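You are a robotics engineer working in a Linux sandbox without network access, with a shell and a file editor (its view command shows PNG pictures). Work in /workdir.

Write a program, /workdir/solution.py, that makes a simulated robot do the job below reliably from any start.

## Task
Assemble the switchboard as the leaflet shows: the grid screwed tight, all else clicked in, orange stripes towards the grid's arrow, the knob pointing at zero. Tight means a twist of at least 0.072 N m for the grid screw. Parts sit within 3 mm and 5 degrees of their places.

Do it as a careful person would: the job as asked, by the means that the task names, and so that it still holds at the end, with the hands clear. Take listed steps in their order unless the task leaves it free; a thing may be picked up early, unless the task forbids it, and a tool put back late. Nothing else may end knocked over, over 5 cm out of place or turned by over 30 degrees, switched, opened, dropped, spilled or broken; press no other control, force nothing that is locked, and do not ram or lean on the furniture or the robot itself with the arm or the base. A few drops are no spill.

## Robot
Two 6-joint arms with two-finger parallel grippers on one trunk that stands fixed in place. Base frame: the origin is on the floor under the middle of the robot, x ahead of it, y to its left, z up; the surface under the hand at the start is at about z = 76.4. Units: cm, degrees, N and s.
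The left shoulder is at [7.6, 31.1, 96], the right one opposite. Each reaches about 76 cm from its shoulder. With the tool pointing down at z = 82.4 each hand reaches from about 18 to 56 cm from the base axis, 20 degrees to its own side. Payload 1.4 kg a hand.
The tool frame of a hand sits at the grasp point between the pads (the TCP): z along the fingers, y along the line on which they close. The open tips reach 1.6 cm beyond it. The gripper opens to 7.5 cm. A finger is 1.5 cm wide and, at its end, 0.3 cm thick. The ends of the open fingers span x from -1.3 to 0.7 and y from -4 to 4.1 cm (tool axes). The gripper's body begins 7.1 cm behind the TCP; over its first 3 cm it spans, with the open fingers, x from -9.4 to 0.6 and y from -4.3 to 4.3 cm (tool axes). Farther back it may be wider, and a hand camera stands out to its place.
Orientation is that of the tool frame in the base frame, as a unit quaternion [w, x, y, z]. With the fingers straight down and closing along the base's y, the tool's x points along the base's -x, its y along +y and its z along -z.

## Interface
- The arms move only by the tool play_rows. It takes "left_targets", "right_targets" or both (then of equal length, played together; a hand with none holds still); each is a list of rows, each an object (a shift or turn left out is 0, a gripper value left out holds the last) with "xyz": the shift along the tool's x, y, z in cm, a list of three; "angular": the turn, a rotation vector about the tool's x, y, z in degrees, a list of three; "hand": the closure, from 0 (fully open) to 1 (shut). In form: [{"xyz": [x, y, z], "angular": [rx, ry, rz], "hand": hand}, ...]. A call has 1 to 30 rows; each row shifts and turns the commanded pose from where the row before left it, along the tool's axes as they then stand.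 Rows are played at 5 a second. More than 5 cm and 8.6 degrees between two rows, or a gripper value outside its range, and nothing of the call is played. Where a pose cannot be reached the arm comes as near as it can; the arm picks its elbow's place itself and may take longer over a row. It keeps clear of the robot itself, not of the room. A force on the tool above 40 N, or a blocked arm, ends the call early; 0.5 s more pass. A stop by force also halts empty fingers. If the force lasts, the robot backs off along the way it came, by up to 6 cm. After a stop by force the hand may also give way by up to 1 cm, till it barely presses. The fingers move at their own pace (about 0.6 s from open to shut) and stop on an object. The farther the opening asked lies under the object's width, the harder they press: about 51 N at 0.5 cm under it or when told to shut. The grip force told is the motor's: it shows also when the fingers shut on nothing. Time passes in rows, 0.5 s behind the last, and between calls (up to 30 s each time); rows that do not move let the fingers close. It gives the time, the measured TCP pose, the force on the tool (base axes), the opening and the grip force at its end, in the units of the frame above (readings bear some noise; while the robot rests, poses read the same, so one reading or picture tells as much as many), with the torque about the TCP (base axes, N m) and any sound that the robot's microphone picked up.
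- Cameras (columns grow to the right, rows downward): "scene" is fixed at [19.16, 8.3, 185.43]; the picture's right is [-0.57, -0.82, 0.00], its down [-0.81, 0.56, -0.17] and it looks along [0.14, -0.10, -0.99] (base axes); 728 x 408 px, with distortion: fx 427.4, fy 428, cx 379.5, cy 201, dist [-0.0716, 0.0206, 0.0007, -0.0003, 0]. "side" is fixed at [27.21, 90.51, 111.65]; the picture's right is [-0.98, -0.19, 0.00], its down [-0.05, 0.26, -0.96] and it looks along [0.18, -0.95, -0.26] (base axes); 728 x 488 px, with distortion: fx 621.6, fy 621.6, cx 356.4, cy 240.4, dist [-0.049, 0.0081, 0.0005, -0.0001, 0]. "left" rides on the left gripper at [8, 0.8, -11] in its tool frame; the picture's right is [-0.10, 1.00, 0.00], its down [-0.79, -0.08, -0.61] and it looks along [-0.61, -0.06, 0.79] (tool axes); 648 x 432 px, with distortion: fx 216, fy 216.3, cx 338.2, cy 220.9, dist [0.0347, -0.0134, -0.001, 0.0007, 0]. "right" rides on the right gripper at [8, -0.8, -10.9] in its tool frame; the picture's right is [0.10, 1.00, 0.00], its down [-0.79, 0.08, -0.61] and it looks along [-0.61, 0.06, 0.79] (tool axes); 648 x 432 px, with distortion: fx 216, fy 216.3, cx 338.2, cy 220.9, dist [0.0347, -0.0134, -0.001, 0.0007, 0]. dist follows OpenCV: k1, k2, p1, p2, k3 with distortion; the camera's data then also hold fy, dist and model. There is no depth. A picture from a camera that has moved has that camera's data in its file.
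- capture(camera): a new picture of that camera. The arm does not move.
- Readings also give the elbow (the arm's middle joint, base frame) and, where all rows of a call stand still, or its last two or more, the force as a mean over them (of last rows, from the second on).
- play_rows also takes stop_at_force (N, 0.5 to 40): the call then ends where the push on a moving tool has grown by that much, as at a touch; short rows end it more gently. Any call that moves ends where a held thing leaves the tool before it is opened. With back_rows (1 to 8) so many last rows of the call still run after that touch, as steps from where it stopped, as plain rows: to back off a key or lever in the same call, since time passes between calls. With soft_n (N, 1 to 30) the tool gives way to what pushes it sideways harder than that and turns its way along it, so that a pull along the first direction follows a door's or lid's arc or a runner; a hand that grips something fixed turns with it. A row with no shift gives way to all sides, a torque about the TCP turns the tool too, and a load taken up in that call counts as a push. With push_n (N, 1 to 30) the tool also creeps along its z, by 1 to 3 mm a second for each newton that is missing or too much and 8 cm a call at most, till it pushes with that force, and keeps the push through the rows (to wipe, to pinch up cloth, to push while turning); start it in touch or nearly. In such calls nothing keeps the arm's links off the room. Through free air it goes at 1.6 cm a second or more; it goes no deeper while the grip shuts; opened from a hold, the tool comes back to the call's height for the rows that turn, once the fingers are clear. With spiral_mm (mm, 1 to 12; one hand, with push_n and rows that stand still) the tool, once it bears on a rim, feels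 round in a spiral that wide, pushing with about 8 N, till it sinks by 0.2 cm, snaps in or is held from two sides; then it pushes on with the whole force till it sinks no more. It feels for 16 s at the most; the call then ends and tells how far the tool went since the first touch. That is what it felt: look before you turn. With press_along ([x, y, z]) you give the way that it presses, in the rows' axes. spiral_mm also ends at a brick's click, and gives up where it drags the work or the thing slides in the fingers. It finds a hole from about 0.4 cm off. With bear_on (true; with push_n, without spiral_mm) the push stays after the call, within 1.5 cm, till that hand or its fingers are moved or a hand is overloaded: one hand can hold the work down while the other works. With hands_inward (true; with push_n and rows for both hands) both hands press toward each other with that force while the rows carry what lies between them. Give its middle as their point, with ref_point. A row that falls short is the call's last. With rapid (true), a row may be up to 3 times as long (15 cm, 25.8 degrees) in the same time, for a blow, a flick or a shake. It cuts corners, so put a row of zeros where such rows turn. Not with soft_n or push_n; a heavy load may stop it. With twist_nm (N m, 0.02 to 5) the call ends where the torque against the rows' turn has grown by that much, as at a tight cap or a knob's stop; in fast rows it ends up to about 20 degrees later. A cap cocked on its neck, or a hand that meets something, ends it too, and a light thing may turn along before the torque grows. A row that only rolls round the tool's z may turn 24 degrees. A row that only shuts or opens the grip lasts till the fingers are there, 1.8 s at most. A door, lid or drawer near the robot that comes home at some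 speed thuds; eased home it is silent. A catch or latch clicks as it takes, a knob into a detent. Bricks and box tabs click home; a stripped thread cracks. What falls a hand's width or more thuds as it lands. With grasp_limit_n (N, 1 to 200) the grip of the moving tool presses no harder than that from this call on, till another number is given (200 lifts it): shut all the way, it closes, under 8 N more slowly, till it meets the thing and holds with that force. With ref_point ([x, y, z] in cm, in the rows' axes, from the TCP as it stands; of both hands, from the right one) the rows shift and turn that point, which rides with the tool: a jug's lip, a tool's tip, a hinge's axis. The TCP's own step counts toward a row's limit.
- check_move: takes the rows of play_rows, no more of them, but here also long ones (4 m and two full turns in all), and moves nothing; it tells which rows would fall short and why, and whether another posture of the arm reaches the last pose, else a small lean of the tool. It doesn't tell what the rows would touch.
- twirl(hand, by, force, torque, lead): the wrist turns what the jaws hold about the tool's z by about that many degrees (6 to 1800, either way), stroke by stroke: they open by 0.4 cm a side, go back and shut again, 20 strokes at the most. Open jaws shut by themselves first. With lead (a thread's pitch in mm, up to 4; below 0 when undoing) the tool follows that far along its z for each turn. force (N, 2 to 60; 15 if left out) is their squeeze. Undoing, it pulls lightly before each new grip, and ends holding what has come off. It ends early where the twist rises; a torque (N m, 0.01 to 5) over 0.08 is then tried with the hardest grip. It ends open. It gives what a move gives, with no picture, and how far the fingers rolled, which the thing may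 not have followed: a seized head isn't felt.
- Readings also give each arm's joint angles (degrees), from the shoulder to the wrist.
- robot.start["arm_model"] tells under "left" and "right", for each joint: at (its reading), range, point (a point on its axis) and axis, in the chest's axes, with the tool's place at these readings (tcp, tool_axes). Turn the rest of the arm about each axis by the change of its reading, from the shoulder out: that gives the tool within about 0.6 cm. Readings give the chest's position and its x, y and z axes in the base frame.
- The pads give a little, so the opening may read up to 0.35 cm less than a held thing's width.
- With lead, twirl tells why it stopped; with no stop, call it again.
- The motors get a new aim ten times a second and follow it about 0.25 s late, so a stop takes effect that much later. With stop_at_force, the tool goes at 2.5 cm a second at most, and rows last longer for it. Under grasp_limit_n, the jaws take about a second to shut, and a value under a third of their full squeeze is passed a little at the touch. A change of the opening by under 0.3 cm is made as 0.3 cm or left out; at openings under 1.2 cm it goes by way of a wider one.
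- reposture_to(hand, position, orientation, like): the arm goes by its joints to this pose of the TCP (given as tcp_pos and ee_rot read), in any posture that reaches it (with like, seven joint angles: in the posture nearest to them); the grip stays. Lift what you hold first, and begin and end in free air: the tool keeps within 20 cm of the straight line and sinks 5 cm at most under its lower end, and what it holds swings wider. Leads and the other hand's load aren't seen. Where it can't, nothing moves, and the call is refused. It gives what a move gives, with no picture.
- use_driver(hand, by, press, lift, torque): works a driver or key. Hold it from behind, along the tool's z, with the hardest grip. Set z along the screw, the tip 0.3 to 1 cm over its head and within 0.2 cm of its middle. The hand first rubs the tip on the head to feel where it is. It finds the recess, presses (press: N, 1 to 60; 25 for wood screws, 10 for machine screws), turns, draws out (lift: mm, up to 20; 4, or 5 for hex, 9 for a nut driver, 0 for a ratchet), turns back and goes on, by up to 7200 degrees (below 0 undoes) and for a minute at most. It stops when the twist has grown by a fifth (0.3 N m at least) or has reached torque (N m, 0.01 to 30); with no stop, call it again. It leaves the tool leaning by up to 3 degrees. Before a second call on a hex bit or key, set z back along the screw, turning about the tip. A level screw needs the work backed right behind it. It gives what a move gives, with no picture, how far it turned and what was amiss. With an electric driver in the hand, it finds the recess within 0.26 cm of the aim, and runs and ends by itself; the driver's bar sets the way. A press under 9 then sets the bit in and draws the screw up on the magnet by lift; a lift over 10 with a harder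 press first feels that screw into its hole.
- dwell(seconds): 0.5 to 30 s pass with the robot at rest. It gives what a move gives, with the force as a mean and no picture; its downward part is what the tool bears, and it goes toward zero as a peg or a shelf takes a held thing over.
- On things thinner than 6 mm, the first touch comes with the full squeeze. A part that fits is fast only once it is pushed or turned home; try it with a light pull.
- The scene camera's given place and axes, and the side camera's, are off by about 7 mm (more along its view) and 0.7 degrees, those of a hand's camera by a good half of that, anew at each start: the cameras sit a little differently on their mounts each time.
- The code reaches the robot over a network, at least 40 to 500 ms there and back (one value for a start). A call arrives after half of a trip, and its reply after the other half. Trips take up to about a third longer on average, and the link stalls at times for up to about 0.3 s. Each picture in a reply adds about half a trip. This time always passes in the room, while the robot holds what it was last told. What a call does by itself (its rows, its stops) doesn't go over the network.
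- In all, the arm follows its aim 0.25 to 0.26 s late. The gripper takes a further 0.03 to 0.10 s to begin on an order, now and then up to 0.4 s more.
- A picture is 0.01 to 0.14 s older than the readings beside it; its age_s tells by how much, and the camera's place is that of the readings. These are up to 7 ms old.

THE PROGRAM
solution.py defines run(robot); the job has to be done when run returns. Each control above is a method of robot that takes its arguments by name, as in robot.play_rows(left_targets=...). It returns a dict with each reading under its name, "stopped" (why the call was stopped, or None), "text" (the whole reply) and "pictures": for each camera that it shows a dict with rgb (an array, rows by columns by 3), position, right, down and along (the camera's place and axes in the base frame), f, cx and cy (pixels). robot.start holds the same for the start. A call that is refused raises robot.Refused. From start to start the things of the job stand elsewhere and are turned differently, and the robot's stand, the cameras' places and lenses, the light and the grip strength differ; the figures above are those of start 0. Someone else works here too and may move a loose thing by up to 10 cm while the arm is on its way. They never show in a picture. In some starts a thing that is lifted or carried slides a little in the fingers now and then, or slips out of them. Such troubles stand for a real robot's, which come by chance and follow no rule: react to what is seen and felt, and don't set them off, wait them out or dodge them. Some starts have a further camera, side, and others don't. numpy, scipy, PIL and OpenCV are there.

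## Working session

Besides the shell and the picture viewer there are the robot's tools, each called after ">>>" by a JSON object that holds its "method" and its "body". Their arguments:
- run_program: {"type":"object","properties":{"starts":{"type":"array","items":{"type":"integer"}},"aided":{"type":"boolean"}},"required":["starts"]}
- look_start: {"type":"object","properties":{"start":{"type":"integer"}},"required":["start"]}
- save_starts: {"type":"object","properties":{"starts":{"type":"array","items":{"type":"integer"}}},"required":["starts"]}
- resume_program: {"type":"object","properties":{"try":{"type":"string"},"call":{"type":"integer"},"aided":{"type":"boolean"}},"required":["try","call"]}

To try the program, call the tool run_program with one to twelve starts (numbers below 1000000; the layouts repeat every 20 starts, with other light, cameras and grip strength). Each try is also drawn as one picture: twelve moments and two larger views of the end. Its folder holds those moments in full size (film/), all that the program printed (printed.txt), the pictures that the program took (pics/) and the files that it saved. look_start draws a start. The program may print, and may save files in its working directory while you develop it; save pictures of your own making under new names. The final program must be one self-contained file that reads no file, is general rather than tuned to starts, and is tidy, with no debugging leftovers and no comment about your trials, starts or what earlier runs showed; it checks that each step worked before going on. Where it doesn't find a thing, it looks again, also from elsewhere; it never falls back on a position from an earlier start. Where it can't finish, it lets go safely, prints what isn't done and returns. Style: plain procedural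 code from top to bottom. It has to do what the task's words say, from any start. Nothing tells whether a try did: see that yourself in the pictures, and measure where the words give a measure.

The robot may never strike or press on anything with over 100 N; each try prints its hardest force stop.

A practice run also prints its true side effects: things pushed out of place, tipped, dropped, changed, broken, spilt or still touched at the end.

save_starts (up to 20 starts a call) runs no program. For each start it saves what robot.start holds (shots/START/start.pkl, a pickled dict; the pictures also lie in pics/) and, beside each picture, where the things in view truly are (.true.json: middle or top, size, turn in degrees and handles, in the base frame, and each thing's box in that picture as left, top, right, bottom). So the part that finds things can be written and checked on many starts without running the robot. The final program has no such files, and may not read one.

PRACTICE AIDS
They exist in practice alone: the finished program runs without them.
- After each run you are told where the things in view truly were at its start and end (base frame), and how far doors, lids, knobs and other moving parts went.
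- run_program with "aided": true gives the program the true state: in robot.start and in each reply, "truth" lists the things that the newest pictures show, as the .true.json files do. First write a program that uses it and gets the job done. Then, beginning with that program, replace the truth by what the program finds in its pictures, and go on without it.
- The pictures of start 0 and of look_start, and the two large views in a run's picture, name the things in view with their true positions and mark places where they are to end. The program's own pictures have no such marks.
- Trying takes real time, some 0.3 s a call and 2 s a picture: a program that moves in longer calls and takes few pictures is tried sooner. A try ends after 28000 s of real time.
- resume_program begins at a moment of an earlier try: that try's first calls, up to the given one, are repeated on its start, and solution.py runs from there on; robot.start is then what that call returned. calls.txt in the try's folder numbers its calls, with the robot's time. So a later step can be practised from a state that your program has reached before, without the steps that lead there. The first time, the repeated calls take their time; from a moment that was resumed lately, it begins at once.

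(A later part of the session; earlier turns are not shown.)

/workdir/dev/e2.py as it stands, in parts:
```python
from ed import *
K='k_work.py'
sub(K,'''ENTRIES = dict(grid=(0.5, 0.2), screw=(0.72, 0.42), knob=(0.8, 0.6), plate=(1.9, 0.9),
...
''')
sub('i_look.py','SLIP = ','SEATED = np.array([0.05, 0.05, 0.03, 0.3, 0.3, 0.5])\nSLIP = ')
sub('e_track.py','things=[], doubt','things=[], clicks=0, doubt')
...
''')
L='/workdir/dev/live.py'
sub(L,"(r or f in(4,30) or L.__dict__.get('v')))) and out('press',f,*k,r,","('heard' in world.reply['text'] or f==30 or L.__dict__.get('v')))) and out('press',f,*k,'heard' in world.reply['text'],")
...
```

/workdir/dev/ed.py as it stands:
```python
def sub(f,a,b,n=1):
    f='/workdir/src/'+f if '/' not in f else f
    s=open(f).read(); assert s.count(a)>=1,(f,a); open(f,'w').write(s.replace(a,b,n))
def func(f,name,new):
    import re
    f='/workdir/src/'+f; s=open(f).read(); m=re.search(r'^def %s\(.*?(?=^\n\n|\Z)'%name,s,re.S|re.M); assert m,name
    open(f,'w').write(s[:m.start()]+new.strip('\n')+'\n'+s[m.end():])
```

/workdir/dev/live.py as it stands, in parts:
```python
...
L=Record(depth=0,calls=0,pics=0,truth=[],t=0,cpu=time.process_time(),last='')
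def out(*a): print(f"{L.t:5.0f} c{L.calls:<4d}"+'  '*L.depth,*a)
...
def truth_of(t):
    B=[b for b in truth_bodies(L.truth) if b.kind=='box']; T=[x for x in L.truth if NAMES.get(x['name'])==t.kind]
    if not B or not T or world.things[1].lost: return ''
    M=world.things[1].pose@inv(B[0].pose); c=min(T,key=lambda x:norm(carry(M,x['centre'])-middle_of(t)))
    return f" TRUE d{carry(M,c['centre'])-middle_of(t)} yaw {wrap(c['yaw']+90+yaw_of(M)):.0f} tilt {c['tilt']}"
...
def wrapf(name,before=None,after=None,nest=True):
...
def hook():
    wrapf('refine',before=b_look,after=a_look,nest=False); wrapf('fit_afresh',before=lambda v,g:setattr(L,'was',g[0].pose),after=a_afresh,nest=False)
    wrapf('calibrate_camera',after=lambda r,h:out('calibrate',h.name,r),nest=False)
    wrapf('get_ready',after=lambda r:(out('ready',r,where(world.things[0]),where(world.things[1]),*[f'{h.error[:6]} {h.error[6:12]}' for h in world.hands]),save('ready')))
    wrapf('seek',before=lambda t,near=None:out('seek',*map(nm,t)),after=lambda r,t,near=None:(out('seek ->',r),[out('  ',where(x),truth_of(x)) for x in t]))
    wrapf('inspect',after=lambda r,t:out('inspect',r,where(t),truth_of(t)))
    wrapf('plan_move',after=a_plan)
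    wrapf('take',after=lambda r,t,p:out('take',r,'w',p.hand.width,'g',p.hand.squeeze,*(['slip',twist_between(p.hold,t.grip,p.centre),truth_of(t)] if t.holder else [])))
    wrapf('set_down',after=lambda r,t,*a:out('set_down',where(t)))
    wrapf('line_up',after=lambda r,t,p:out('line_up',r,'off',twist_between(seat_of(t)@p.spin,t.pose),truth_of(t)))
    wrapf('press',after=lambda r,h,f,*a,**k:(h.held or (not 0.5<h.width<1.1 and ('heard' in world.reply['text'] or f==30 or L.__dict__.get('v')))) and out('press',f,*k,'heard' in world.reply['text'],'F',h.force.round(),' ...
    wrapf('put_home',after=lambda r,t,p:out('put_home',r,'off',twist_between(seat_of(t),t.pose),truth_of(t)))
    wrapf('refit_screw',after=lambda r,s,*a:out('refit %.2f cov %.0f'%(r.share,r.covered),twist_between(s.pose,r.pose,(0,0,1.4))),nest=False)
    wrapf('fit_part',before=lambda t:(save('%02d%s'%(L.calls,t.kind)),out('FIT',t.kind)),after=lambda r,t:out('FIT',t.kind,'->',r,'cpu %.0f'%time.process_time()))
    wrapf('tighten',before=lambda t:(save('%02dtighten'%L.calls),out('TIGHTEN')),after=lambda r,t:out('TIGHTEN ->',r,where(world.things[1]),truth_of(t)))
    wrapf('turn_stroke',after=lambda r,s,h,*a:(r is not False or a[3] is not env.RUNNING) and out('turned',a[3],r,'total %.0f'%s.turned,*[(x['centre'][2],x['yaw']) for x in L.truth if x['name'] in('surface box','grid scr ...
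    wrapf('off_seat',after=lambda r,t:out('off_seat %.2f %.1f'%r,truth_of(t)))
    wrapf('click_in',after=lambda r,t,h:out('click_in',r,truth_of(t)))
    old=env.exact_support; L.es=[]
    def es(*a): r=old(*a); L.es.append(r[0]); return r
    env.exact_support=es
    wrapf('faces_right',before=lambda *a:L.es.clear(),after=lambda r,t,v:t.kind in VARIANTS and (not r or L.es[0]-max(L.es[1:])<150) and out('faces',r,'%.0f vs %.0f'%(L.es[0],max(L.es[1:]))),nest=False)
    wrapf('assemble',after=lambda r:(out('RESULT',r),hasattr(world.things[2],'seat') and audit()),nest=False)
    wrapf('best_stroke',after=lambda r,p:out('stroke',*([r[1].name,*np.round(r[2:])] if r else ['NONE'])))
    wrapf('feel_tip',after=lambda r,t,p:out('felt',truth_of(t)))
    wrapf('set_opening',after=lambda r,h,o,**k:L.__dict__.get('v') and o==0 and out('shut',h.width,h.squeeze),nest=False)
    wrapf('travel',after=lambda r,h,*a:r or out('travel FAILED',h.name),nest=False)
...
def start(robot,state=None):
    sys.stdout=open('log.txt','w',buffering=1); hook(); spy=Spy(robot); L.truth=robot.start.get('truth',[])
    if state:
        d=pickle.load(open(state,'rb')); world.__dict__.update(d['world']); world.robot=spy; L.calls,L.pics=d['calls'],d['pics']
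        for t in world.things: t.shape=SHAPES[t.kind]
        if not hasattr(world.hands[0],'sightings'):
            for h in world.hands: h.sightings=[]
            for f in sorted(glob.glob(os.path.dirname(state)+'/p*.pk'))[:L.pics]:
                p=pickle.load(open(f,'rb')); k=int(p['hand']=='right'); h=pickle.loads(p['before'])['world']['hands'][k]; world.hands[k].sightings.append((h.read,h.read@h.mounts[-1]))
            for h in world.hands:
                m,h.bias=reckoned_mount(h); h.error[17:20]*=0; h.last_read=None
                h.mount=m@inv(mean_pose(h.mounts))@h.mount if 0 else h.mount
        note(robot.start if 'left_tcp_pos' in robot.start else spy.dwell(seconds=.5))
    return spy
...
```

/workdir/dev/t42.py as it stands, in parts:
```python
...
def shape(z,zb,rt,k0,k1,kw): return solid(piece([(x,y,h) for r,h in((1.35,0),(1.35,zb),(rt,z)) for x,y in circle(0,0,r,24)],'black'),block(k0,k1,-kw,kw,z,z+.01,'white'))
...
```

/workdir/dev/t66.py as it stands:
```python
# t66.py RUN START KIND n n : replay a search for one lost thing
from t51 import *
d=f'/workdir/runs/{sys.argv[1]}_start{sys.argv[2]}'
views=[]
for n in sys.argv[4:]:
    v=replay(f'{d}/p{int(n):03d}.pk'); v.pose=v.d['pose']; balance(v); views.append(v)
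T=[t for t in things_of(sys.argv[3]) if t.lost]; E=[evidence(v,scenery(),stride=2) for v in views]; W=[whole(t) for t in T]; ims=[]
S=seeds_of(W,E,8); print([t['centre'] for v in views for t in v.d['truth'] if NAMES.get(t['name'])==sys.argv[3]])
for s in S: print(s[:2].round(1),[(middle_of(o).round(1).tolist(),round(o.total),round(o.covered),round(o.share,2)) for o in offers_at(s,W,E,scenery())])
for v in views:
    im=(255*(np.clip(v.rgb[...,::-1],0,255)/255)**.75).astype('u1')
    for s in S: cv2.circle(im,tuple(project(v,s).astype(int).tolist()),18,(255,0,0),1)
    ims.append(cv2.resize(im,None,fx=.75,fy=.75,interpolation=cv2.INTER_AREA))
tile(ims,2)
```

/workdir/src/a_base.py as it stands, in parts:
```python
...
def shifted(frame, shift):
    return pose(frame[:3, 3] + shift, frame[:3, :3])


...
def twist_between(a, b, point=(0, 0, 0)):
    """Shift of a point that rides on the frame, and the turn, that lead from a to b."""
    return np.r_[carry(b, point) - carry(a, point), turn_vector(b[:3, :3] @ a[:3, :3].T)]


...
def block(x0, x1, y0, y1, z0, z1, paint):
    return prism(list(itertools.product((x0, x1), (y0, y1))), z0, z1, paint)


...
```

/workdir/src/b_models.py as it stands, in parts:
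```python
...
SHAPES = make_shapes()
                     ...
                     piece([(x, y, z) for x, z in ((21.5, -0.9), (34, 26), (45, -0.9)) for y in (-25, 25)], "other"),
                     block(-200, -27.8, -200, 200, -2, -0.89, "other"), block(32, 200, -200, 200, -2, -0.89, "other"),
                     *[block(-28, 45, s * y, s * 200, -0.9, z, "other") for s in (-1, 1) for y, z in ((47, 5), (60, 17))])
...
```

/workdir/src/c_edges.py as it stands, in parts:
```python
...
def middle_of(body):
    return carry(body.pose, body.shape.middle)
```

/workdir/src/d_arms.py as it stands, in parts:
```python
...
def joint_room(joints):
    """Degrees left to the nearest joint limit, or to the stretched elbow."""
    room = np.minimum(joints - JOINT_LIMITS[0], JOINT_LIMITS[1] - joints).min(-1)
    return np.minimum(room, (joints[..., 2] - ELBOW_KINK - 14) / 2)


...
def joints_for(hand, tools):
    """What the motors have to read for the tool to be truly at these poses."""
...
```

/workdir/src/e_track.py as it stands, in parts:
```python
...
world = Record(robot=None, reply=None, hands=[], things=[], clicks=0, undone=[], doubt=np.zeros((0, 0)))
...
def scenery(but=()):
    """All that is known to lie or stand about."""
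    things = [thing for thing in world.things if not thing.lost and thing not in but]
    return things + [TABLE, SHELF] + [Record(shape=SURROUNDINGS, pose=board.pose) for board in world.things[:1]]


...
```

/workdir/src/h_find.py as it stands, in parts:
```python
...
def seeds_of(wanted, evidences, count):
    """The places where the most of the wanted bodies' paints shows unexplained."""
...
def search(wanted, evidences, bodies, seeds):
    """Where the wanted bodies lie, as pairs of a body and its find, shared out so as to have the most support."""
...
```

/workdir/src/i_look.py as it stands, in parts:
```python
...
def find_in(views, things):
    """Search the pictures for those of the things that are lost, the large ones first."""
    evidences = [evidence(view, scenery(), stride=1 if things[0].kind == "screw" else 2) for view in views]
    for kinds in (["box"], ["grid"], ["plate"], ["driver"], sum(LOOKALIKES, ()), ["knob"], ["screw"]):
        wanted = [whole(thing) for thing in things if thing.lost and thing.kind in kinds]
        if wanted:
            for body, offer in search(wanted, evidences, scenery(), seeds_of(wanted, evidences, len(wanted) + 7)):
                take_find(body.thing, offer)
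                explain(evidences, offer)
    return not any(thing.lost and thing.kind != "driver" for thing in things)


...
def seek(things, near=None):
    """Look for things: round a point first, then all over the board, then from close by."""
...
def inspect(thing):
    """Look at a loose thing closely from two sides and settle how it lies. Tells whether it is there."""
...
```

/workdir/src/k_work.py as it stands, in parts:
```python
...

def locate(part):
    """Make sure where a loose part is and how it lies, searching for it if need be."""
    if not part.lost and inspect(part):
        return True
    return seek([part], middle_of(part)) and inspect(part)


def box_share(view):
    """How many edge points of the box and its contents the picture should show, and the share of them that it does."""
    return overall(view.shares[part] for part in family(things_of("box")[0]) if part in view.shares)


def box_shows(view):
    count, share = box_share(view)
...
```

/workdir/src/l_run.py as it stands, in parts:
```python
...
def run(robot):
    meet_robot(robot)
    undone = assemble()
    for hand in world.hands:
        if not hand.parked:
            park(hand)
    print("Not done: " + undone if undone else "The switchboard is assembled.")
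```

View /workdir/v/t.png

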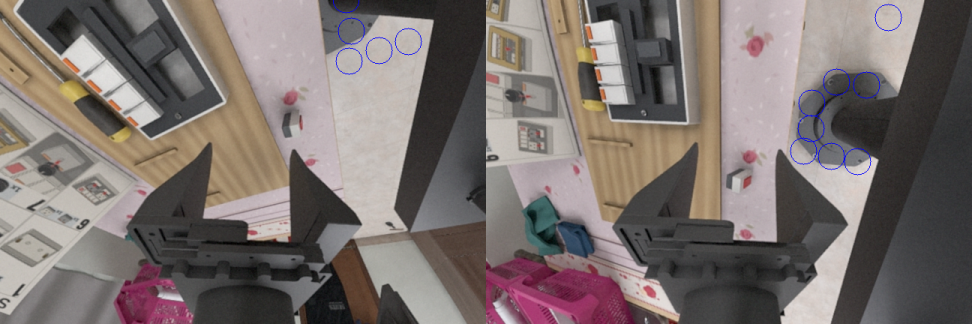

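```bash
cd /workdir && cat src/e_track.py
```

```text
# ---------------------------------------------------------------- keeping track of the arms' errors and the parts
# One Kalman filter holds both arms' errors and a twist for each thing. Every picture refines them together.

world = Record(robot=None, reply=None, hands=[], things=[], clicks=0, undone=[], doubt=np.zeros((0, 0)))
TABLE = Record(shape=SHAPES["table"], pose=flat(0, 0, TABLE_Z))
SHELF = Record(shape=solid(block(-15, 17.2, -45, 45, 79.7, 87, "other")), pose=np.eye(4))
Thing = type("Thing", (Record,), dict(__eq__=object.__eq__, __ne__=object.__ne__, __hash__=object.__hash__))


def new_slot(doubts):
    size = len(world.doubt)
    world.doubt = np.pad(world.doubt, (0, len(doubts)))
    world.doubt[size:, size:] = np.diag(np.square(doubts))
    return slice(size, len(world.doubt))


def add_thing(kind, frame, doubts):
    thing = Thing(kind=kind, shape=SHAPES[kind], pose=frame, slot=new_slot(doubts), holder=None, grip=None,
                  host=None, lost=False)
    world.things.append(thing)
    return thing


def root_host(thing):
    return thing if thing.host is None else root_host(thing.host)


def family(thing):
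    """A thing with all that has been put into it."""
    return [thing] + [part for child in world.things if child.host is thing for part in family(child)]


def loosen(thing, doubts):
    """Add to the doubt of a thing's pose, as the six standard deviations of a twist. What sits in it goes along."""
    root = np.zeros((len(world.doubt), 6))
    for part in family(thing):
        root[part.slot] = lever(middle_of(part) - middle_of(thing)) * doubts
    world.doubt += root @ root.T


def put(thing, frame, doubts):
    """Forget what was known of a thing's pose, but for how it sits in its host."""
    change, move = np.eye(len(world.doubt)), frame @ inv(thing.pose)
    parts = family(thing)
    for part in parts:
        part.pose, part.lost = move @ part.pose, False
    for part in parts:
        change[part.slot, thing.slot] -= lever(middle_of(part) - middle_of(thing))
        if thing.host is not None:
            change[part.slot, thing.host.slot] = lever(middle_of(part) - middle_of(thing.host))
    world.doubt = change @ world.doubt @ change.T
    loosen(thing, doubts)


def lever(offset):
    """Turns a twist about a point into the same twist about the point at this offset from it."""
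    result = np.eye(6)
    result[:3, 3:] = np.radians(np.cross(np.eye(3), offset).T)
    return result


def both_axes(frame):
    return np.kron(np.eye(2), frame[:3, :3])


def tool_slopes(hand):
    """How the tool's twist depends on all that the filter holds."""
    tool, slopes = tool_of(hand), np.zeros((6, len(world.doubt)))
    for index, step in enumerate(0.01 * np.eye(len(hand.error))[:REST.stop]):
        slopes[:, hand.slot.start + index] = twist_between(tool, true_pose(hand, hand.joints, hand.error + step)) / 0.01
    return slopes


def thing_slopes(thing, tools):
    """How a thing's twist about its middle depends on all that the filter holds; in a hand it is kept in tool axes."""
    slopes = np.zeros((6, len(world.doubt)))
    slopes[:, thing.slot] = np.eye(6)
    if thing.holder is None:
        return slopes
    tool = tool_of(thing.holder)
    return both_axes(tool) @ slopes + lever(middle_of(thing) - tool[:3, 3]) @ tools[thing.holder.name]


def set_holder(thing, hand):
    """From now on the thing rides with this hand, or with none."""
    tools = {each.name: tool_slopes(each) for each in world.hands}
    change = np.eye(len(world.doubt))
    change[thing.slot] = thing_slopes(thing, tools)
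    if thing.holder is not None:
        thing.holder.held = None
    thing.holder = hand
    if hand is not None:
        tool = tool_of(hand)
        change[thing.slot] = both_axes(tool).T @ (change[thing.slot] - lever(middle_of(thing) - tool[:3, 3]) @ tools[hand.name])
        hand.held, thing.grip = thing, inv(tool) @ thing.pose
    world.doubt = change @ world.doubt @ change.T


def note_joints(hand, joints):
    """The arm has moved: the changeable rest of its error fades, and what it holds goes along."""
    keep = np.exp(-norm((joints - hand.joints) * (1, 1, 1, 0.7, 0.7, 0.4)) / 25 - 0.02)
    rest = np.arange(len(world.doubt))[hand.slot][REST]
    hand.error[REST] *= keep
    world.doubt[rest] *= keep
    world.doubt[:, rest] *= keep
    world.doubt[rest, rest] += (1 - keep ** 2) * ERROR_DOUBT[REST] ** 2
    hand.joints = joints
    if hand.held is not None:
        hand.held.pose = tool_of(hand) @ hand.held.grip


def remember():
    return ([hand.error.copy() for hand in world.hands], [(thing.pose, thing.grip) for thing in world.things],
            world.doubt.copy())


def restore(memory, change=None):
    """Go back to a remembered state, plus a change to it."""
    change = np.zeros(len(memory[2])) if change is None else change
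    world.doubt = memory[2].copy()
    for hand, error in zip(world.hands, memory[0]):
        hand.error = error + change[hand.slot]
    for thing, (frame, grip) in zip(world.things, memory[1]):
        if thing.holder is None:
            thing.pose = nudged(frame, change[thing.slot], carry(frame, thing.shape.middle))
        else:
            thing.grip = nudged(grip, change[thing.slot], carry(grip, thing.shape.middle))
            thing.pose = tool_of(thing.holder) @ thing.grip


def root_of(covariance):
    values, vectors = np.linalg.eigh(covariance)
    return vectors * np.sqrt(np.maximum(values, 0))


def hand_bodies(hand):
    tool = tool_of(hand)
    return [Record(shape=PALM, pose=tool)] + [Record(shape=finger, pose=tool @ flat(0, side * hand.width / 2, 0))
                                              for finger, side in zip(FINGERS, (1, -1))]


def robot_bodies(hand):
    """What of the robot may stand before this hand's camera."""
    bodies = hand_bodies(hand) + [Record(shape=SHELF.shape, pose=flat(0.8, 0, 0))]
    for arm in world.hands:
        joints = arm.shoulder[:3, 3] + np.vstack([np.zeros(3), arm_links(arm.joints)])
        links = [(joints[0], joints[1]), (joints[1], joints[2])] + [(joints[2], tool_of(arm)[:3, 3])] * (arm is not hand)
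        bodies += [Record(shape=LINK, pose=pose(start, turn_onto(UP, end - start))) for start, end in links]
    return bodies


def scenery(but=()):
    """All that is known to lie or stand about."""
    things = [thing for thing in world.things if not thing.lost and thing not in but]
    return things + [TABLE, SHELF] + [Record(shape=SURROUNDINGS, pose=board.pose) for board in world.things[:1]]


def measure_marks(view, bodies, marks, reach):
    """For edge points: what the picture shows across them, and how they move with all that the filter holds."""
    tools = {hand.name: tool_slopes(hand) for hand in world.hands if hand is view.hand or hand.held is not None}
    local, spots, across = place_marks(view, bodies, marks)
    tool = tool_of(view.hand)
    camera = lever(view.pose[:3, 3] - tool[:3, 3]) @ tools[view.hand.name]
    camera[:, view.hand.slot][:, MOUNT] = both_axes(tool)
    slopes = -mark_slopes(view, local, across, view.pose[:3, 3]) @ camera
    for index, body in enumerate(bodies):
        mine = marks.body == index
        slopes[mine] += mark_slopes(view, local[mine], across[mine], middle_of(body)) @ thing_slopes(body, tools)
    return edge_responses(view, spots, across, marks.step, reach) + (slopes,)


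def best_draw(strength, peak, slopes):
    """Of many random moves of the edge points along their slopes, the one that brings most of them onto edges."""
    reach = strength.shape[1] // 2
    left, sizes, right = np.linalg.svd(slopes, full_matrices=False)
    count = max(1, min(6, int((sizes > 0.5 * np.sqrt(len(slopes))).sum())))
    slopes, strength = left[:, :count] * sizes[:count], (np.minimum(strength, 1) * peak).astype(np.float32)
    rows = np.arange(len(slopes))[:, None] * (2 * reach + 1) + reach
    random, mean, spread = np.random.default_rng(0), np.zeros(count), np.eye(count)
    for blur in np.geomspace(max(reach / 7, 1.2), 1.0, 4):
        soft = np.max([np.roll(strength, k, 1) * np.exp(-0.5 * (k / blur) ** 2)
                       for k in range(-int(2.5 * blur), int(2.5 * blur) + 1)], axis=0)
        soft[:, [0, -1]] = 0
        draws = mean + np.vstack([np.zeros(count), random.normal(size=(200 * count, count)) @ spread.T])
        score = soft.ravel()[rows + np.clip(np.rint(slopes @ draws.T), -reach, reach).astype(int)].mean(0)
        best = draws[np.argsort(0.004 * (draws ** 2).sum(1) - score)[:25]]
        mean, spread = best[0], root_of(0.6 * np.atleast_2d(np.cov(best.T)) + 0.0004 * np.eye(count))
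    return mean @ right[:count]


def best_move(strength, peak, exact, slopes, state, scale, pixel_doubt=0.8):
    """The state, in units of its doubt, that best fits the edges near the edge points. Stray edges weigh little."""
    rows, change = np.arange(len(slopes)), np.zeros(len(state))
    for _ in range(5):
        miss = exact - (slopes @ change)[:, None]
        chosen = (peak * strength / (1 + (miss / (1.5 * scale)) ** 2)).argmax(1)
        miss, sure = miss[rows, chosen], np.minimum((peak * strength)[rows, chosen], 1)
        weight = (sure / (1 + (miss / scale) ** 2) / pixel_doubt) ** 2
        normal = slopes.T @ (slopes * weight[:, None]) + np.eye(len(state))
        change += np.linalg.solve(normal, slopes.T @ (weight * miss) - state - change)
    return state + change, normal, (np.abs(miss) < 0.9) & (sure > 0.35)


def fair_shares(marks, found, count):
    """Each body's count of edge points and the share found. A body that has slid along one of its axes still shows
    the edges that run that way, so the worst of the axes weighs more."""
    at = 3 * marks.body + np.abs(marks.way).argmax(1)
    shown, hits = (np.bincount(at, weights, 3 * count).reshape(count, 3) for weights in (None, found))
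    plain = hits.sum(1) / np.maximum(shown.sum(1), 1)
    return shown.sum(1), (plain + ((hits + 8 * plain[:, None]) / (shown + 8)).min(1)) / 2


def fit_things(view, bodies):
    """Update the filter from the bodies' edges in a hand's picture.

    Returns for each body how many edge points should show, and which share of them was found."""
    memory, root = remember(), root_of(world.doubt)
    others, state, spread = hand_bodies(view.hand) + scenery(bodies), np.zeros(len(root)), None
    shown = np.zeros(len(bodies), int)
    for stage in range(5):
        view.pose = tool_of(view.hand) @ mount_of(view.hand)
        others[:3] = hand_bodies(view.hand)
        if stage < 2 and spread is not None and spread < 4:
            continue
        if stage < 4:
            marks = edge_points(view, bodies, others, 9 if stage < 2 else 5)
        if len(marks.body) < 5:
            restore(memory)
            return shown, shown * 0.0
        if spread is None:
            spread = 2.5 * np.percentile(norm(measure_marks(view, bodies, marks, 1)[3] @ root, axis=1), 75)
        reach = int(np.clip(spread if stage == 0 else spread / 3, 5, 36)) if stage < 2 else (4, 2, 2)[stage - 2]
        strength, peak, exact, slopes = measure_marks(view, bodies, marks, reach)
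        if stage < 2 and spread >= 4:
            narrow = (1, 0.4)[stage]
            state = state + narrow * best_draw(strength, peak, narrow * slopes @ root)
        elif stage >= 2:
            state, normal, found = best_move(strength, peak, exact, slopes @ root, state, (1.5, 0.8, 0.5)[stage - 2])
        restore(memory, root @ state)
    world.doubt = root @ np.linalg.solve(normal, root.T)
    view.pose = tool_of(view.hand) @ mount_of(view.hand)
    return fair_shares(marks, found, len(bodies))


# ---------------------------------------------------------------- where a hand's camera sits, from its view of the fingers

def finger_marks(view, width):
    """Points on the outlines of both fingers, and the picture's direction out of the finger at each."""
    parts = [(a + (b - a) * share, b - a) for a, b in zip(FINGER_OUTLINE[:-1], FINGER_OUTLINE[1:])
             for share in np.linspace(0, 1, int(2.5 * norm(b - a)) + 4)[1:-1]]
    points, ways = np.transpose(parts, (1, 0, 2))
    sides = np.repeat([1, -1], len(points))[:, None]
    mirror = np.where([False, True, False], sides, 1)
    points, ways = np.tile(points + (0, width / 2, 0), (2, 1)) * mirror, np.tile(ways, (2, 1)) * mirror
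    spots = project(view, points)
    along = unit(project(view, points + 0.02 * unit(ways)) - spots)
    return carry(inv(view.pose), points), spots, np.c_[along[:, 1], -along[:, 0]] * sides


def fit_mount(nominal, views):
    """The camera's true pose in the tool's frame, its covariance, and the share of the outlines that was found."""
    root = np.eye(6)
    root[:3, :3], root[3:, 3:] = nominal[:3, :3] * (0.25, 0.25, 0.5), 0.25 * np.eye(3)
    state = np.zeros(6)
    for stage, reach in enumerate((26, 9, 4, 2, 2)):
        found = []
        for view in views:
            view.pose = nudged(nominal, root @ state)
            local, spots, across = finger_marks(view, view.width)
            found.append(edge_responses(view, spots, across, np.ones((len(spots), 3)), reach)
                         + (-mark_slopes(view, local, across, view.pose[:3, 3]) @ root,))
        strength, peak, exact, slopes = map(np.concatenate, zip(*found))
        if stage < 2:
            narrow = (1, 0.35)[stage]
            state = state + narrow * best_draw(strength, peak, narrow * slopes)
        else:
            state, normal, found = best_move(strength, peak, exact, slopes, state, reach / 3, 0.45)
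    return nudged(nominal, root @ state), root @ np.linalg.solve(normal, root.T), found.mean()
```

```bash
cd /workdir && cat src/f_moves.py src/g_ways.py
```

```text
# ---------------------------------------------------------------- moving the arms

FULL_OPENING = 7.5


def note(reply):
    """Take over the readings of a reply."""
    world.reply = reply
    world.clicks += any(line.startswith("heard:") and ("snap" in line or "click" in line) for line in reply["text"].split("\n"))
    for hand in world.hands:
        hand.read = pose(reply[hand.name + "_tcp_pos"],
                         Rotation.from_quat(np.roll(reply[hand.name + "_ee_rot"], -1)).as_matrix())
        hand.width, hand.squeeze = reply[hand.name + "_width"], reply[hand.name + "_grip_force"]
        hand.force = np.array(reply.get(hand.name + "_mean force", reply[hand.name + "_ft_force"]), float)
        hand.torque = np.array(reply[hand.name + "_torque"], float)
        if hand.last_read is None or np.abs(hand.read - hand.last_read).max() > 0.025:
            hand.last_read = hand.read
            note_joints(hand, arm_joints(inv(hand.shoulder) @ shifted(hand.read, -hand.bias)))
    return reply


def meet_robot(robot):
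    world.robot, start = robot, robot.start
    chest = pose(start["chest position"], np.transpose(start["chest axes"]))
    for name in ("left", "right"):
        points = carry(chest, start["arm_model"][name]["point"])
        world.hands.append(Record(name=name, shoulder=flat(*points[0, :2], points[1, 2]), error=ERROR_MEAN.copy(),
                                  slot=new_slot(ERROR_DOUBT), joints=np.zeros(6), last_read=None, held=None,
                                  sightings=[], bias=np.zeros(3), parked=True, calibrated=False))
    note(start)
    for hand in world.hands:
        hand.mount = inv(hand.read) @ make_view(start["pictures"][hand.name]).pose


def mean_pose(frames):
    return nudged(frames[0], np.median([twist_between(frames[0], frame) for frame in frames], axis=0))


def reckoned_mount(hand):
    """The camera's pose on the tool as the motors reckon it, and the constant shift that the tool's reading bears."""
    reads, cameras = np.swapaxes(hand.sightings, 0, 1)
    mount = mean_pose(inv(reads) @ cameras)
    slopes = np.dstack([reads[:, :3, :3], np.tile(np.eye(3), (len(reads), 1, 1))]).reshape(-1, 6)
    misses = (reads - cameras @ inv(mount))[:, :3, 3].ravel()
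    shifts = np.linalg.solve(slopes.T @ slopes + np.diag(np.repeat((0, 0.15), 3)), slopes.T @ misses)
    return pose(-shifts[:3]) @ mount, shifts[3:]


def take_view(hand):
    """A picture from the hand's camera. Its place is steadier than the tool's reading, so the joints follow it."""
    view = make_view(world.robot.capture(camera=hand.name)["pictures"][hand.name])
    hand.sightings.append((hand.read, view.pose))
    mount, hand.bias = reckoned_mount(hand)
    note_joints(hand, arm_joints(inv(hand.shoulder) @ view.pose @ inv(mount)))
    view.hand, view.width, view.pose = hand, hand.width, tool_of(hand) @ mount_of(hand)
    view.robot = robot_bodies(hand)
    return view


def between(start, end, step=4.5, swing=8.0):
    """Poses along the straight way from one pose to another, the first left out."""
    twist = twist_between(start, end)
    count = int(max(1, np.ceil(max(norm(twist[:3]) / step, norm(twist[3:]) / swing))))
    return [nudged(start, twist * (index + 1) / count) for index in range(count)]


def rows_through(hand, joints):
    rows, last = [], hand.shoulder @ arm_pose(hand.joints)
    for frame in hand.shoulder @ arm_pose(np.array(joints)):
        for stop in between(last, frame, 4.9, 8.5):
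            step = inv(last) @ stop
            rows.append(dict(xyz=step[:3, 3].tolist(), angular=turn_vector(step).tolist()))
            last = stop
    return rows


def play(hand, rows, **options):
    """Plays rows; tells whether they all ran."""
    for first in range(0, len(rows), 30):
        try:
            reply = note(world.robot.play_rows(**{hand.name + "_targets": rows[first:first + 30]}, **options))
        except world.robot.Refused:
            return False
        if reply["stopped"] or "out of reach" in reply["text"]:
            world.stop = reply["text"]
            return False
    return True


def slide(hand, *tools, step=4.5, swing=8.0, **options):
    """Move the tool straight through these true poses, unless that would stretch the arm; tells whether it got there."""
    way = [tool_of(hand)]
    for tool in tools:
        way += between(way[-1], tool, step, swing)
    joints, world.stop = joints_for(hand, way[1:]), ""
    if joint_room(joints[-1]) < min(-2, joint_room(hand.joints) - 0.5):
        return False
    return play(hand, rows_through(hand, joints), **options)


def settle(hand, tool, within=0.07, tries=4):
    """The joints' friction leaves the tool a little off its aim: close the gap. Tells whether nothing was in the way."""
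    for _ in range(tries):
        miss = twist_between(tool_of(hand), tool)
        if norm(miss[:3]) < within and norm(miss[3:]) < 8 * within:
            break
        if not slide(hand, tool) or norm(hand.force) > 22:
            return False
    return True


def closure(opening):
    return float(np.clip(1 - opening / FULL_OPENING, 0, 1))


def set_opening(hand, opening, **options):
    play(hand, [dict(hand=closure(opening))], **options)


def calibrate_camera(hand):
    """Measure how the camera sits on the hand; tells whether enough of the fingers' outline showed."""
    views = []
    for opening in (3.0, 5.0, FULL_OPENING):
        set_opening(hand, opening)
        views.append(take_view(hand))
    hand.mount, world.doubt[hand.slot, hand.slot][MOUNT, MOUNT], share = fit_mount(reckoned_mount(hand)[0], views)
    return share > 0.55


# ---------------------------------------------------------------- finding free ways for a hand

def lattice(*axes):
    return np.array(list(itertools.product(*axes)), float)


def along_edges(pieces, spacing):
    points = [np.linspace(a, b, 2 + int(norm(b - a) / spacing)) for part in pieces for a, b in part.edges]
    return np.unique(np.vstack(points).round(2), axis=0)


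FINGER_POINTS = np.vstack([along_edges(FINGERS[0].pieces[:1], 0.7), along_edges(FINGERS[0].pieces[1:], 2.0)])
PALM_POINTS = np.vstack([lattice(np.linspace(-9.6, 1, 7), np.linspace(-5, 5, 7), [-6.2]),
                         lattice((-9.6, -4.3, 1), (-5, 0, 5), [-10]), lattice((-8, -1), (-3.5, 3.5), (-14, -19))])
CAMERA_POINTS = lattice((-1.6, 0, 1.6), (-1.6, 0, 1.6), (0.2, -3.2))
HEADROOM = Record(shape=SHAPES["table"], pose=flat(0, 0, BOARD_Z + 4.7))


def obstacles(*but):
    return scenery(but + tuple(hand.held for hand in world.hands))


def gaps(points, bodies, most=4.0):
    """Each point's distance from the nearest body, up to a limit."""
    result = np.full(len(points), most)
    low, high = points.min(0) - most, points.max(0) + most
    for body in bodies:
        shape, middle = body.shape, middle_of(body)
        if norm(middle - np.clip(middle, low, high)) > shape.radius:
            continue
        local = (points - body.pose[:3, 3]) @ body.pose[:3, :3]
        near = np.flatnonzero(np.maximum(shape.low - local, local - shape.high).max(1) < result)
        if len(near):
            heights = shape.planes[:, :3] @ local[near].T.astype(np.float32) + shape.planes[:, 3:]
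            result[near] = np.minimum(result[near], np.maximum.reduceat(heights, shape.first).min(0))
    return result


def hand_points(hand, opening):
    """Points all over the hand, and the berth that each wants: it grows away from the fingertips."""
    finger = FINGER_POINTS + (0, opening / 2, 0)
    points = np.vstack([finger, finger * (1, -1, 1), PALM_POINTS, carry(hand.mount, CAMERA_POINTS)])
    return points, 0.055 * norm(points[:, [0, 2]] - (0, 1.6), axis=1) - 0.03


def clearance(hand, tools, opening, bodies, load=None, most=1.5):
    """For each tool pose, the least gap between the hand with its load and the bodies, less the berth."""
    points, berth = hand_points(hand, opening)
    if load is not None:
        carried = carry(load.grip, along_edges(load.shape.pieces, 2.5)[::1 + len(load.shape.pieces) // 4])
        points, berth = np.vstack([points, carried]), np.r_[berth, np.zeros(len(carried))]
    placed = points @ np.swapaxes(tools[:, :3, :3], 1, 2) + tools[:, None, :3, 3]
    return (gaps(placed.reshape(-1, 3), bodies, most).reshape(len(tools), -1) - berth).min(1)


def lifted_joints(hand, tool, height):
    """The joints with the tool about that much higher; it moves in or out where the arm cannot go straight up."""
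    inward = unit((hand.shoulder[:3, 3] - tool[:3, 3]) * (1, 1, 0))
    shifts = [height * (share * UP + back * inward) for share in (1, 0.7, 0.4, 0) for back in (0, 0.3, 0.6, -0.3)]
    joints = joints_for(hand, poses(tool[:3, 3] + shifts[:-3], tool[:3, :3]))
    return joints[np.argmax(joint_room(joints) > min(2.5, joint_room(joints[-1]) - 0.1))]


def sweep(hand, start, end):
    """Joints along the even way from one posture to another, spaced so that each step makes one row."""
    fine = np.linspace(start, end, 80)
    tools = arm_pose(fine)
    cosine = (np.einsum("nij,nij->n", tools[1:, :3, :3], tools[:-1, :3, :3]) - 1) / 2
    rows = np.r_[0, np.cumsum(np.maximum(norm(np.diff(tools[:, :3, 3], axis=0), axis=1) / 4.4,
                                         np.degrees(np.arccos(np.clip(cosine, -1, 1))) / 8.2) + 1e-9)]
    return start + np.outer(np.interp(np.linspace(0, rows[-1], int(rows[-1]) + 2), rows, np.linspace(0, 1, 80)), end - start)


def route(hand, goal, opening):
    """Rows that rise as far as needed, cross over and come down at the goal. Long ways pass over everything."""
    ends, bodies = (tool_of(hand), goal), obstacles()
    bodies += [HEADROOM] * int(norm(ends[0][:2, 3] - goal[:2, 3]) > 10)
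    width = hand.width if opening is None else max(opening, hand.width)

    def room(joints):
        return clearance(hand, true_pose(hand, np.array(joints)), width, bodies, hand.held, 4.0)

    steps = [[lifted_joints(hand, end, height) for height in (0, 1.5, 3, 5, 7, 10, 14)] for end in ends]
    steps = [joints[np.argmax(np.minimum(room(joints), 1.2)):] for joints in steps]
    for extra in range(5):
        way = sweep(hand, *(joints[min(extra, len(joints) - 1)] for joints in steps))
        from_ends = np.minimum(np.arange(len(way)), np.arange(len(way))[::-1])
        if (room(way) > np.minimum(1.1 + 0.5 * from_ends, 2.4)).all():
            break
    rise = between(ends[0], true_pose(hand, way[0]), 2.5) if norm(way[0] - hand.joints) > 0.5 else []
    fall = between(true_pose(hand, way[-1]), goal, 2.0)
    rows = rows_through(hand, np.vstack([joints_for(hand, rise + [true_pose(hand, way[0])])[:-1], way[1:],
                                         joints_for(hand, fall)]))
    # The forearm sinks after its motor with a delay, so a way that bends the elbow ends with a pause.
    rows += [{} for _ in range(min(int((joints_for(hand, goal)[2] - way[:, 2].min()) / 7), 5))]
    if opening is not None:
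        rows[min(len(rise), len(rows) - 1)]["hand"] = closure(opening)
    return rows


def travel(hand, goal, opening=None):
    """Take the hand to a pose, with the other one out of the way; tells whether it got there with its load."""
    if hand.parked:
        hand.parked = False
        for other in world.hands:
            if other is not hand and not other.parked:
                park(other)
    for _ in range(3):
        done = play(hand, route(hand, goal, opening))
        if let_fall(hand):
            return False
        if done and norm(tool_of(hand)[:3, 3] - goal[:3, 3]) < 1.5:
            return True
    return False


def let_fall(hand):
    """Tells whether the hand has just lost its load, which then counts as lost below the hand."""
    part = hand.held
    if part is None or hand.width > 0.5 * hand.held_width:
        return False
    set_holder(part, None)
    part.pose, part.lost = shifted(part.pose, (BOARD_Z + 1 - middle_of(part)[2]) * UP), True
    return True


def park(hand):
    """Out of the other hand's way, and out of the scene camera's."""
    side = np.sign(hand.shoulder[1, 3])
    hand.parked = False
    travel(hand, pointing((26, 37 * side, 99), 15 * side, 10))
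    hand.parked = True


def viewpoint(hand, point, distance, earlier=()):
    """A tool pose from which the camera sees the point past the fingers: steeply, unlike the earlier sight lines,
    and not far from where the hand is. Returns its cost and the pose."""
    yaw, pitch, lean, ahead, scale = lattice(range(-180, 180, 20), range(-30, 60, 12), (-20, 0, 20), (0, 14, 28), (1, 1.25)).T
    axes, mount = pointing((0, 0, 0), yaw, pitch, lean)[:, :3, :3], mount_of(hand)
    rays = np.einsum("nij,nj->ni", axes, turns(1, -ahead)[:, :, 2])
    eyes = point - distance * scale[:, None] * rays
    tools = poses(eyes - axes @ mount[:3, 3], axes)
    joints = joints_for(hand, tools)
    cost = ((np.degrees(np.arccos(np.clip(-rays[:, 2], -1, 1))) / 28) ** 2 + 3 * (scale - 1) + (ahead == 0) * 0.2
            + np.abs(joints - hand.joints).max(1) / 110 + np.where(joint_room(joints) > 4, 0, np.inf))
    for line in earlier:
        cost += 2.5 * np.maximum(1 - np.degrees(np.arccos(np.clip(rays @ line, -1, 1))) / 38, 0)
    order, bodies = np.argsort(cost)[:np.isfinite(cost).sum()], obstacles()
    for first in range(0, min(len(order), 600), 30):
        some = order[first:first + 30]
        for index in some[clearance(hand, tools[some], FULL_OPENING, bodies, hand.held, 3.0) > 1.3]:
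            depth, which, _, _ = cast(bodies, eyes[index], rays[index][None])
            if depth[0] > distance * scale[index] - 0.6 or norm(middle_of(bodies[which[0]]) - point) < 1.5:
                return cost[index], tools[index]
    return np.inf, None
```

```bash
cd /workdir && cat > /tmp/e1.py <<'EOF'
import sys; sys.path.insert(0,'/workdir/dev')
from ed import *
sub('b_models.py','''block(-200, -27.8, -200, 200, -2, -0.89, "other"), block(32, 200, -200, 200, -2, -0.89, "other"),''','''block(-200, -27.6, -200, 200, -2, -0.7, "other"), block(32, 200, -200, 200, -2, -0.7, "other"),''')
sub('e_track.py','''                  host=None, lost=False)''','''                  host=None, lost=False, duds=[])''')
sub('i_look.py','''            for body, offer in search(wanted, evidences, scenery(), seeds_of(wanted, evidences, len(wanted) + 7)):
''','''            seeds = [seed for seed in seeds_of(wanted, evidences, len(wanted) + 7)
                     if all(norm(seed[:2] - dud[:2]) > wanted[0].shape.radius for dud in wanted[0].thing.duds)]
            for body, offer in search(wanted, evidences, scenery(), seeds):
''')
func('k_work.py','locate','''def locate(part):
    """Make sure where a loose part is and how it lies, searching for it if need be. A find that does not bear a
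    closer look is a dud, and the search goes on elsewhere."""
    near, part.duds = middle_of(part), []
    found = not part.lost and inspect(part)
    while not found and len(part.duds) < 2 and seek([part], near):
        found = inspect(part)
        part.duds.append(middle_of(part))
    part.lost, part.duds = not found, []
    if not found:
        part.pose = shifted(part.pose, near - middle_of(part))
    return found
''')
sub('l_run.py','''    print("Not done: " + undone if undone else "The switchboard is assembled.")''','''    undone = world.undone + [undone] * bool(undone)
    print("Not done: " + "; ".join(undone) if undone else "The switchboard is assembled.")''')
EOF
python /tmp/e1.py && python - <<'EOF'
import re
p='/workdir/dev/live.py'; s=open(p).read()
s=s.replace("""    wrapf('take',after=lambda r,t,p:out('take',r,'w',p.hand.width,'g',p.hand.squeeze,*(['slip',twist_between(p.hold,t.grip,p.centre),truth_of(t)] if t.holder else [])))""",
"""    wrapf('take',before=lambda t,p:setattr(L,'planned',t.pose),after=lambda r,t,p:out('take',r,'w',p.hand.width,'g',p.hand.squeeze,*(['slip',twist_between(p.hold,t.grip,p.centre),truth_of(t)] if t.holder else ['moved',twist_between(L.planned,t.pose,p.centre),truth_of(t)])))
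    wrapf('slide',after=lambda r,h,*a,**k:r or 'twist_nm' in k or out('slide FAILED',h.name,'room %.0f'%joint_room(joints_for(h,a[-1])),'F',h.force.round()),nest=False)
    wrapf('settle',after=lambda r,h,*a,**k:r or out('settle FAILED','F',h.force.round()),nest=False)
    wrapf('sight',after=lambda r,h,t:r or out('sight FAILED',t.kind,world.view.shares.get(t)),nest=False)""")
s=s.replace("        for t in world.things: t.shape=SHAPES[t.kind]\n","        for t in world.things: t.shape=SHAPES[t.kind]; t.duds=[]\n")
open(p,'w').write(s)
EOF
grep -n "def replay" -A22 dev/t51.py; python dev/t66.py 036 15 indicator 174 175;  python dev/t66.py 036 15 indicator 178 179 180 181 182
```

```text
5:def replay(f):
6-    v=load_pk(f); b=pickle.loads(v.d['before']); world.__dict__.update(b['world']); world.things=[]
7-    for t in b['things']: world.things.append(Thing(**t,shape=SHAPES[t['kind']]))
8-    for t in world.things:
9-        t.host=None if t.host is None else world.things[t.host]; t.holder=None if t.holder is None else [h for h in world.hands if h.name==t.holder][0]
10-    for h in world.hands: h.held=([t for t in world.things if t.holder is h]+[None])[0]
11-    v.hand=[h for h in world.hands if h.name==v.d['hand']][0]; v.width=v.hand.width; v.robot=robot_bodies(v.hand); v.pose=tool_of(v.hand)@mount_of(v.hand)
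12-    return v
13-if __name__=='__main__':
14-  for n in sys.argv[3:]:
15-    v=replay(f'/workdir/runs/{sys.argv[1]}_start{sys.argv[2]}/p{int(n):03d}.pk'); e=v.hand.error.copy(); p=v.pose; t0=time.time()
16-    refine(v); print(n,' '.join(f'{t.kind[:3]}:{c}/{s:.1f}' for t,(c,s) in v.shares.items() if c>8),twist_between(p,v.pose),(v.hand.error-e)[:6],'%.1fs'%(time.time()-t0))
[[33.8, 7.3, 78.7], [33.8, 7.3, 78.7]]
[34.4  8.8] [([33.6, 7.7, 78.6], 2345, 1784, np.float64(0.88))]
[ 45.6 -17.6] []
[32.4  4. ] []
[62. -6.] []
[ 32.8 -11.6] []
[33.2 19.2] []
[46.  -6.8] []
[ 47.2 -14.8] []
[[33.8, 7.3, 78.7], [33.8, 7.3, 78.7], [33.8, 7.3, 78.7], [33.8, 7.3, 78.7], [33.8, 7.3, 78.7]]
[33.2  6.4] [([33.8, 7.8, 78.8], 1906, 1564, np.float64(0.57))]
[ 84.  -54.4] []
[36.   4.8] [([33.6, 7.7, 78.9], 1987, 1704, np.float64(0.65))]
[62.4 -6.8] []
[ 32.8 -12.4] [([32.8, -12.9, 78.7], 205, 300, np.float64(0.42))]
[ 83.6 -57.6] []
[ 76.  -50.8] []
[ 62.8 -58.8] []
```

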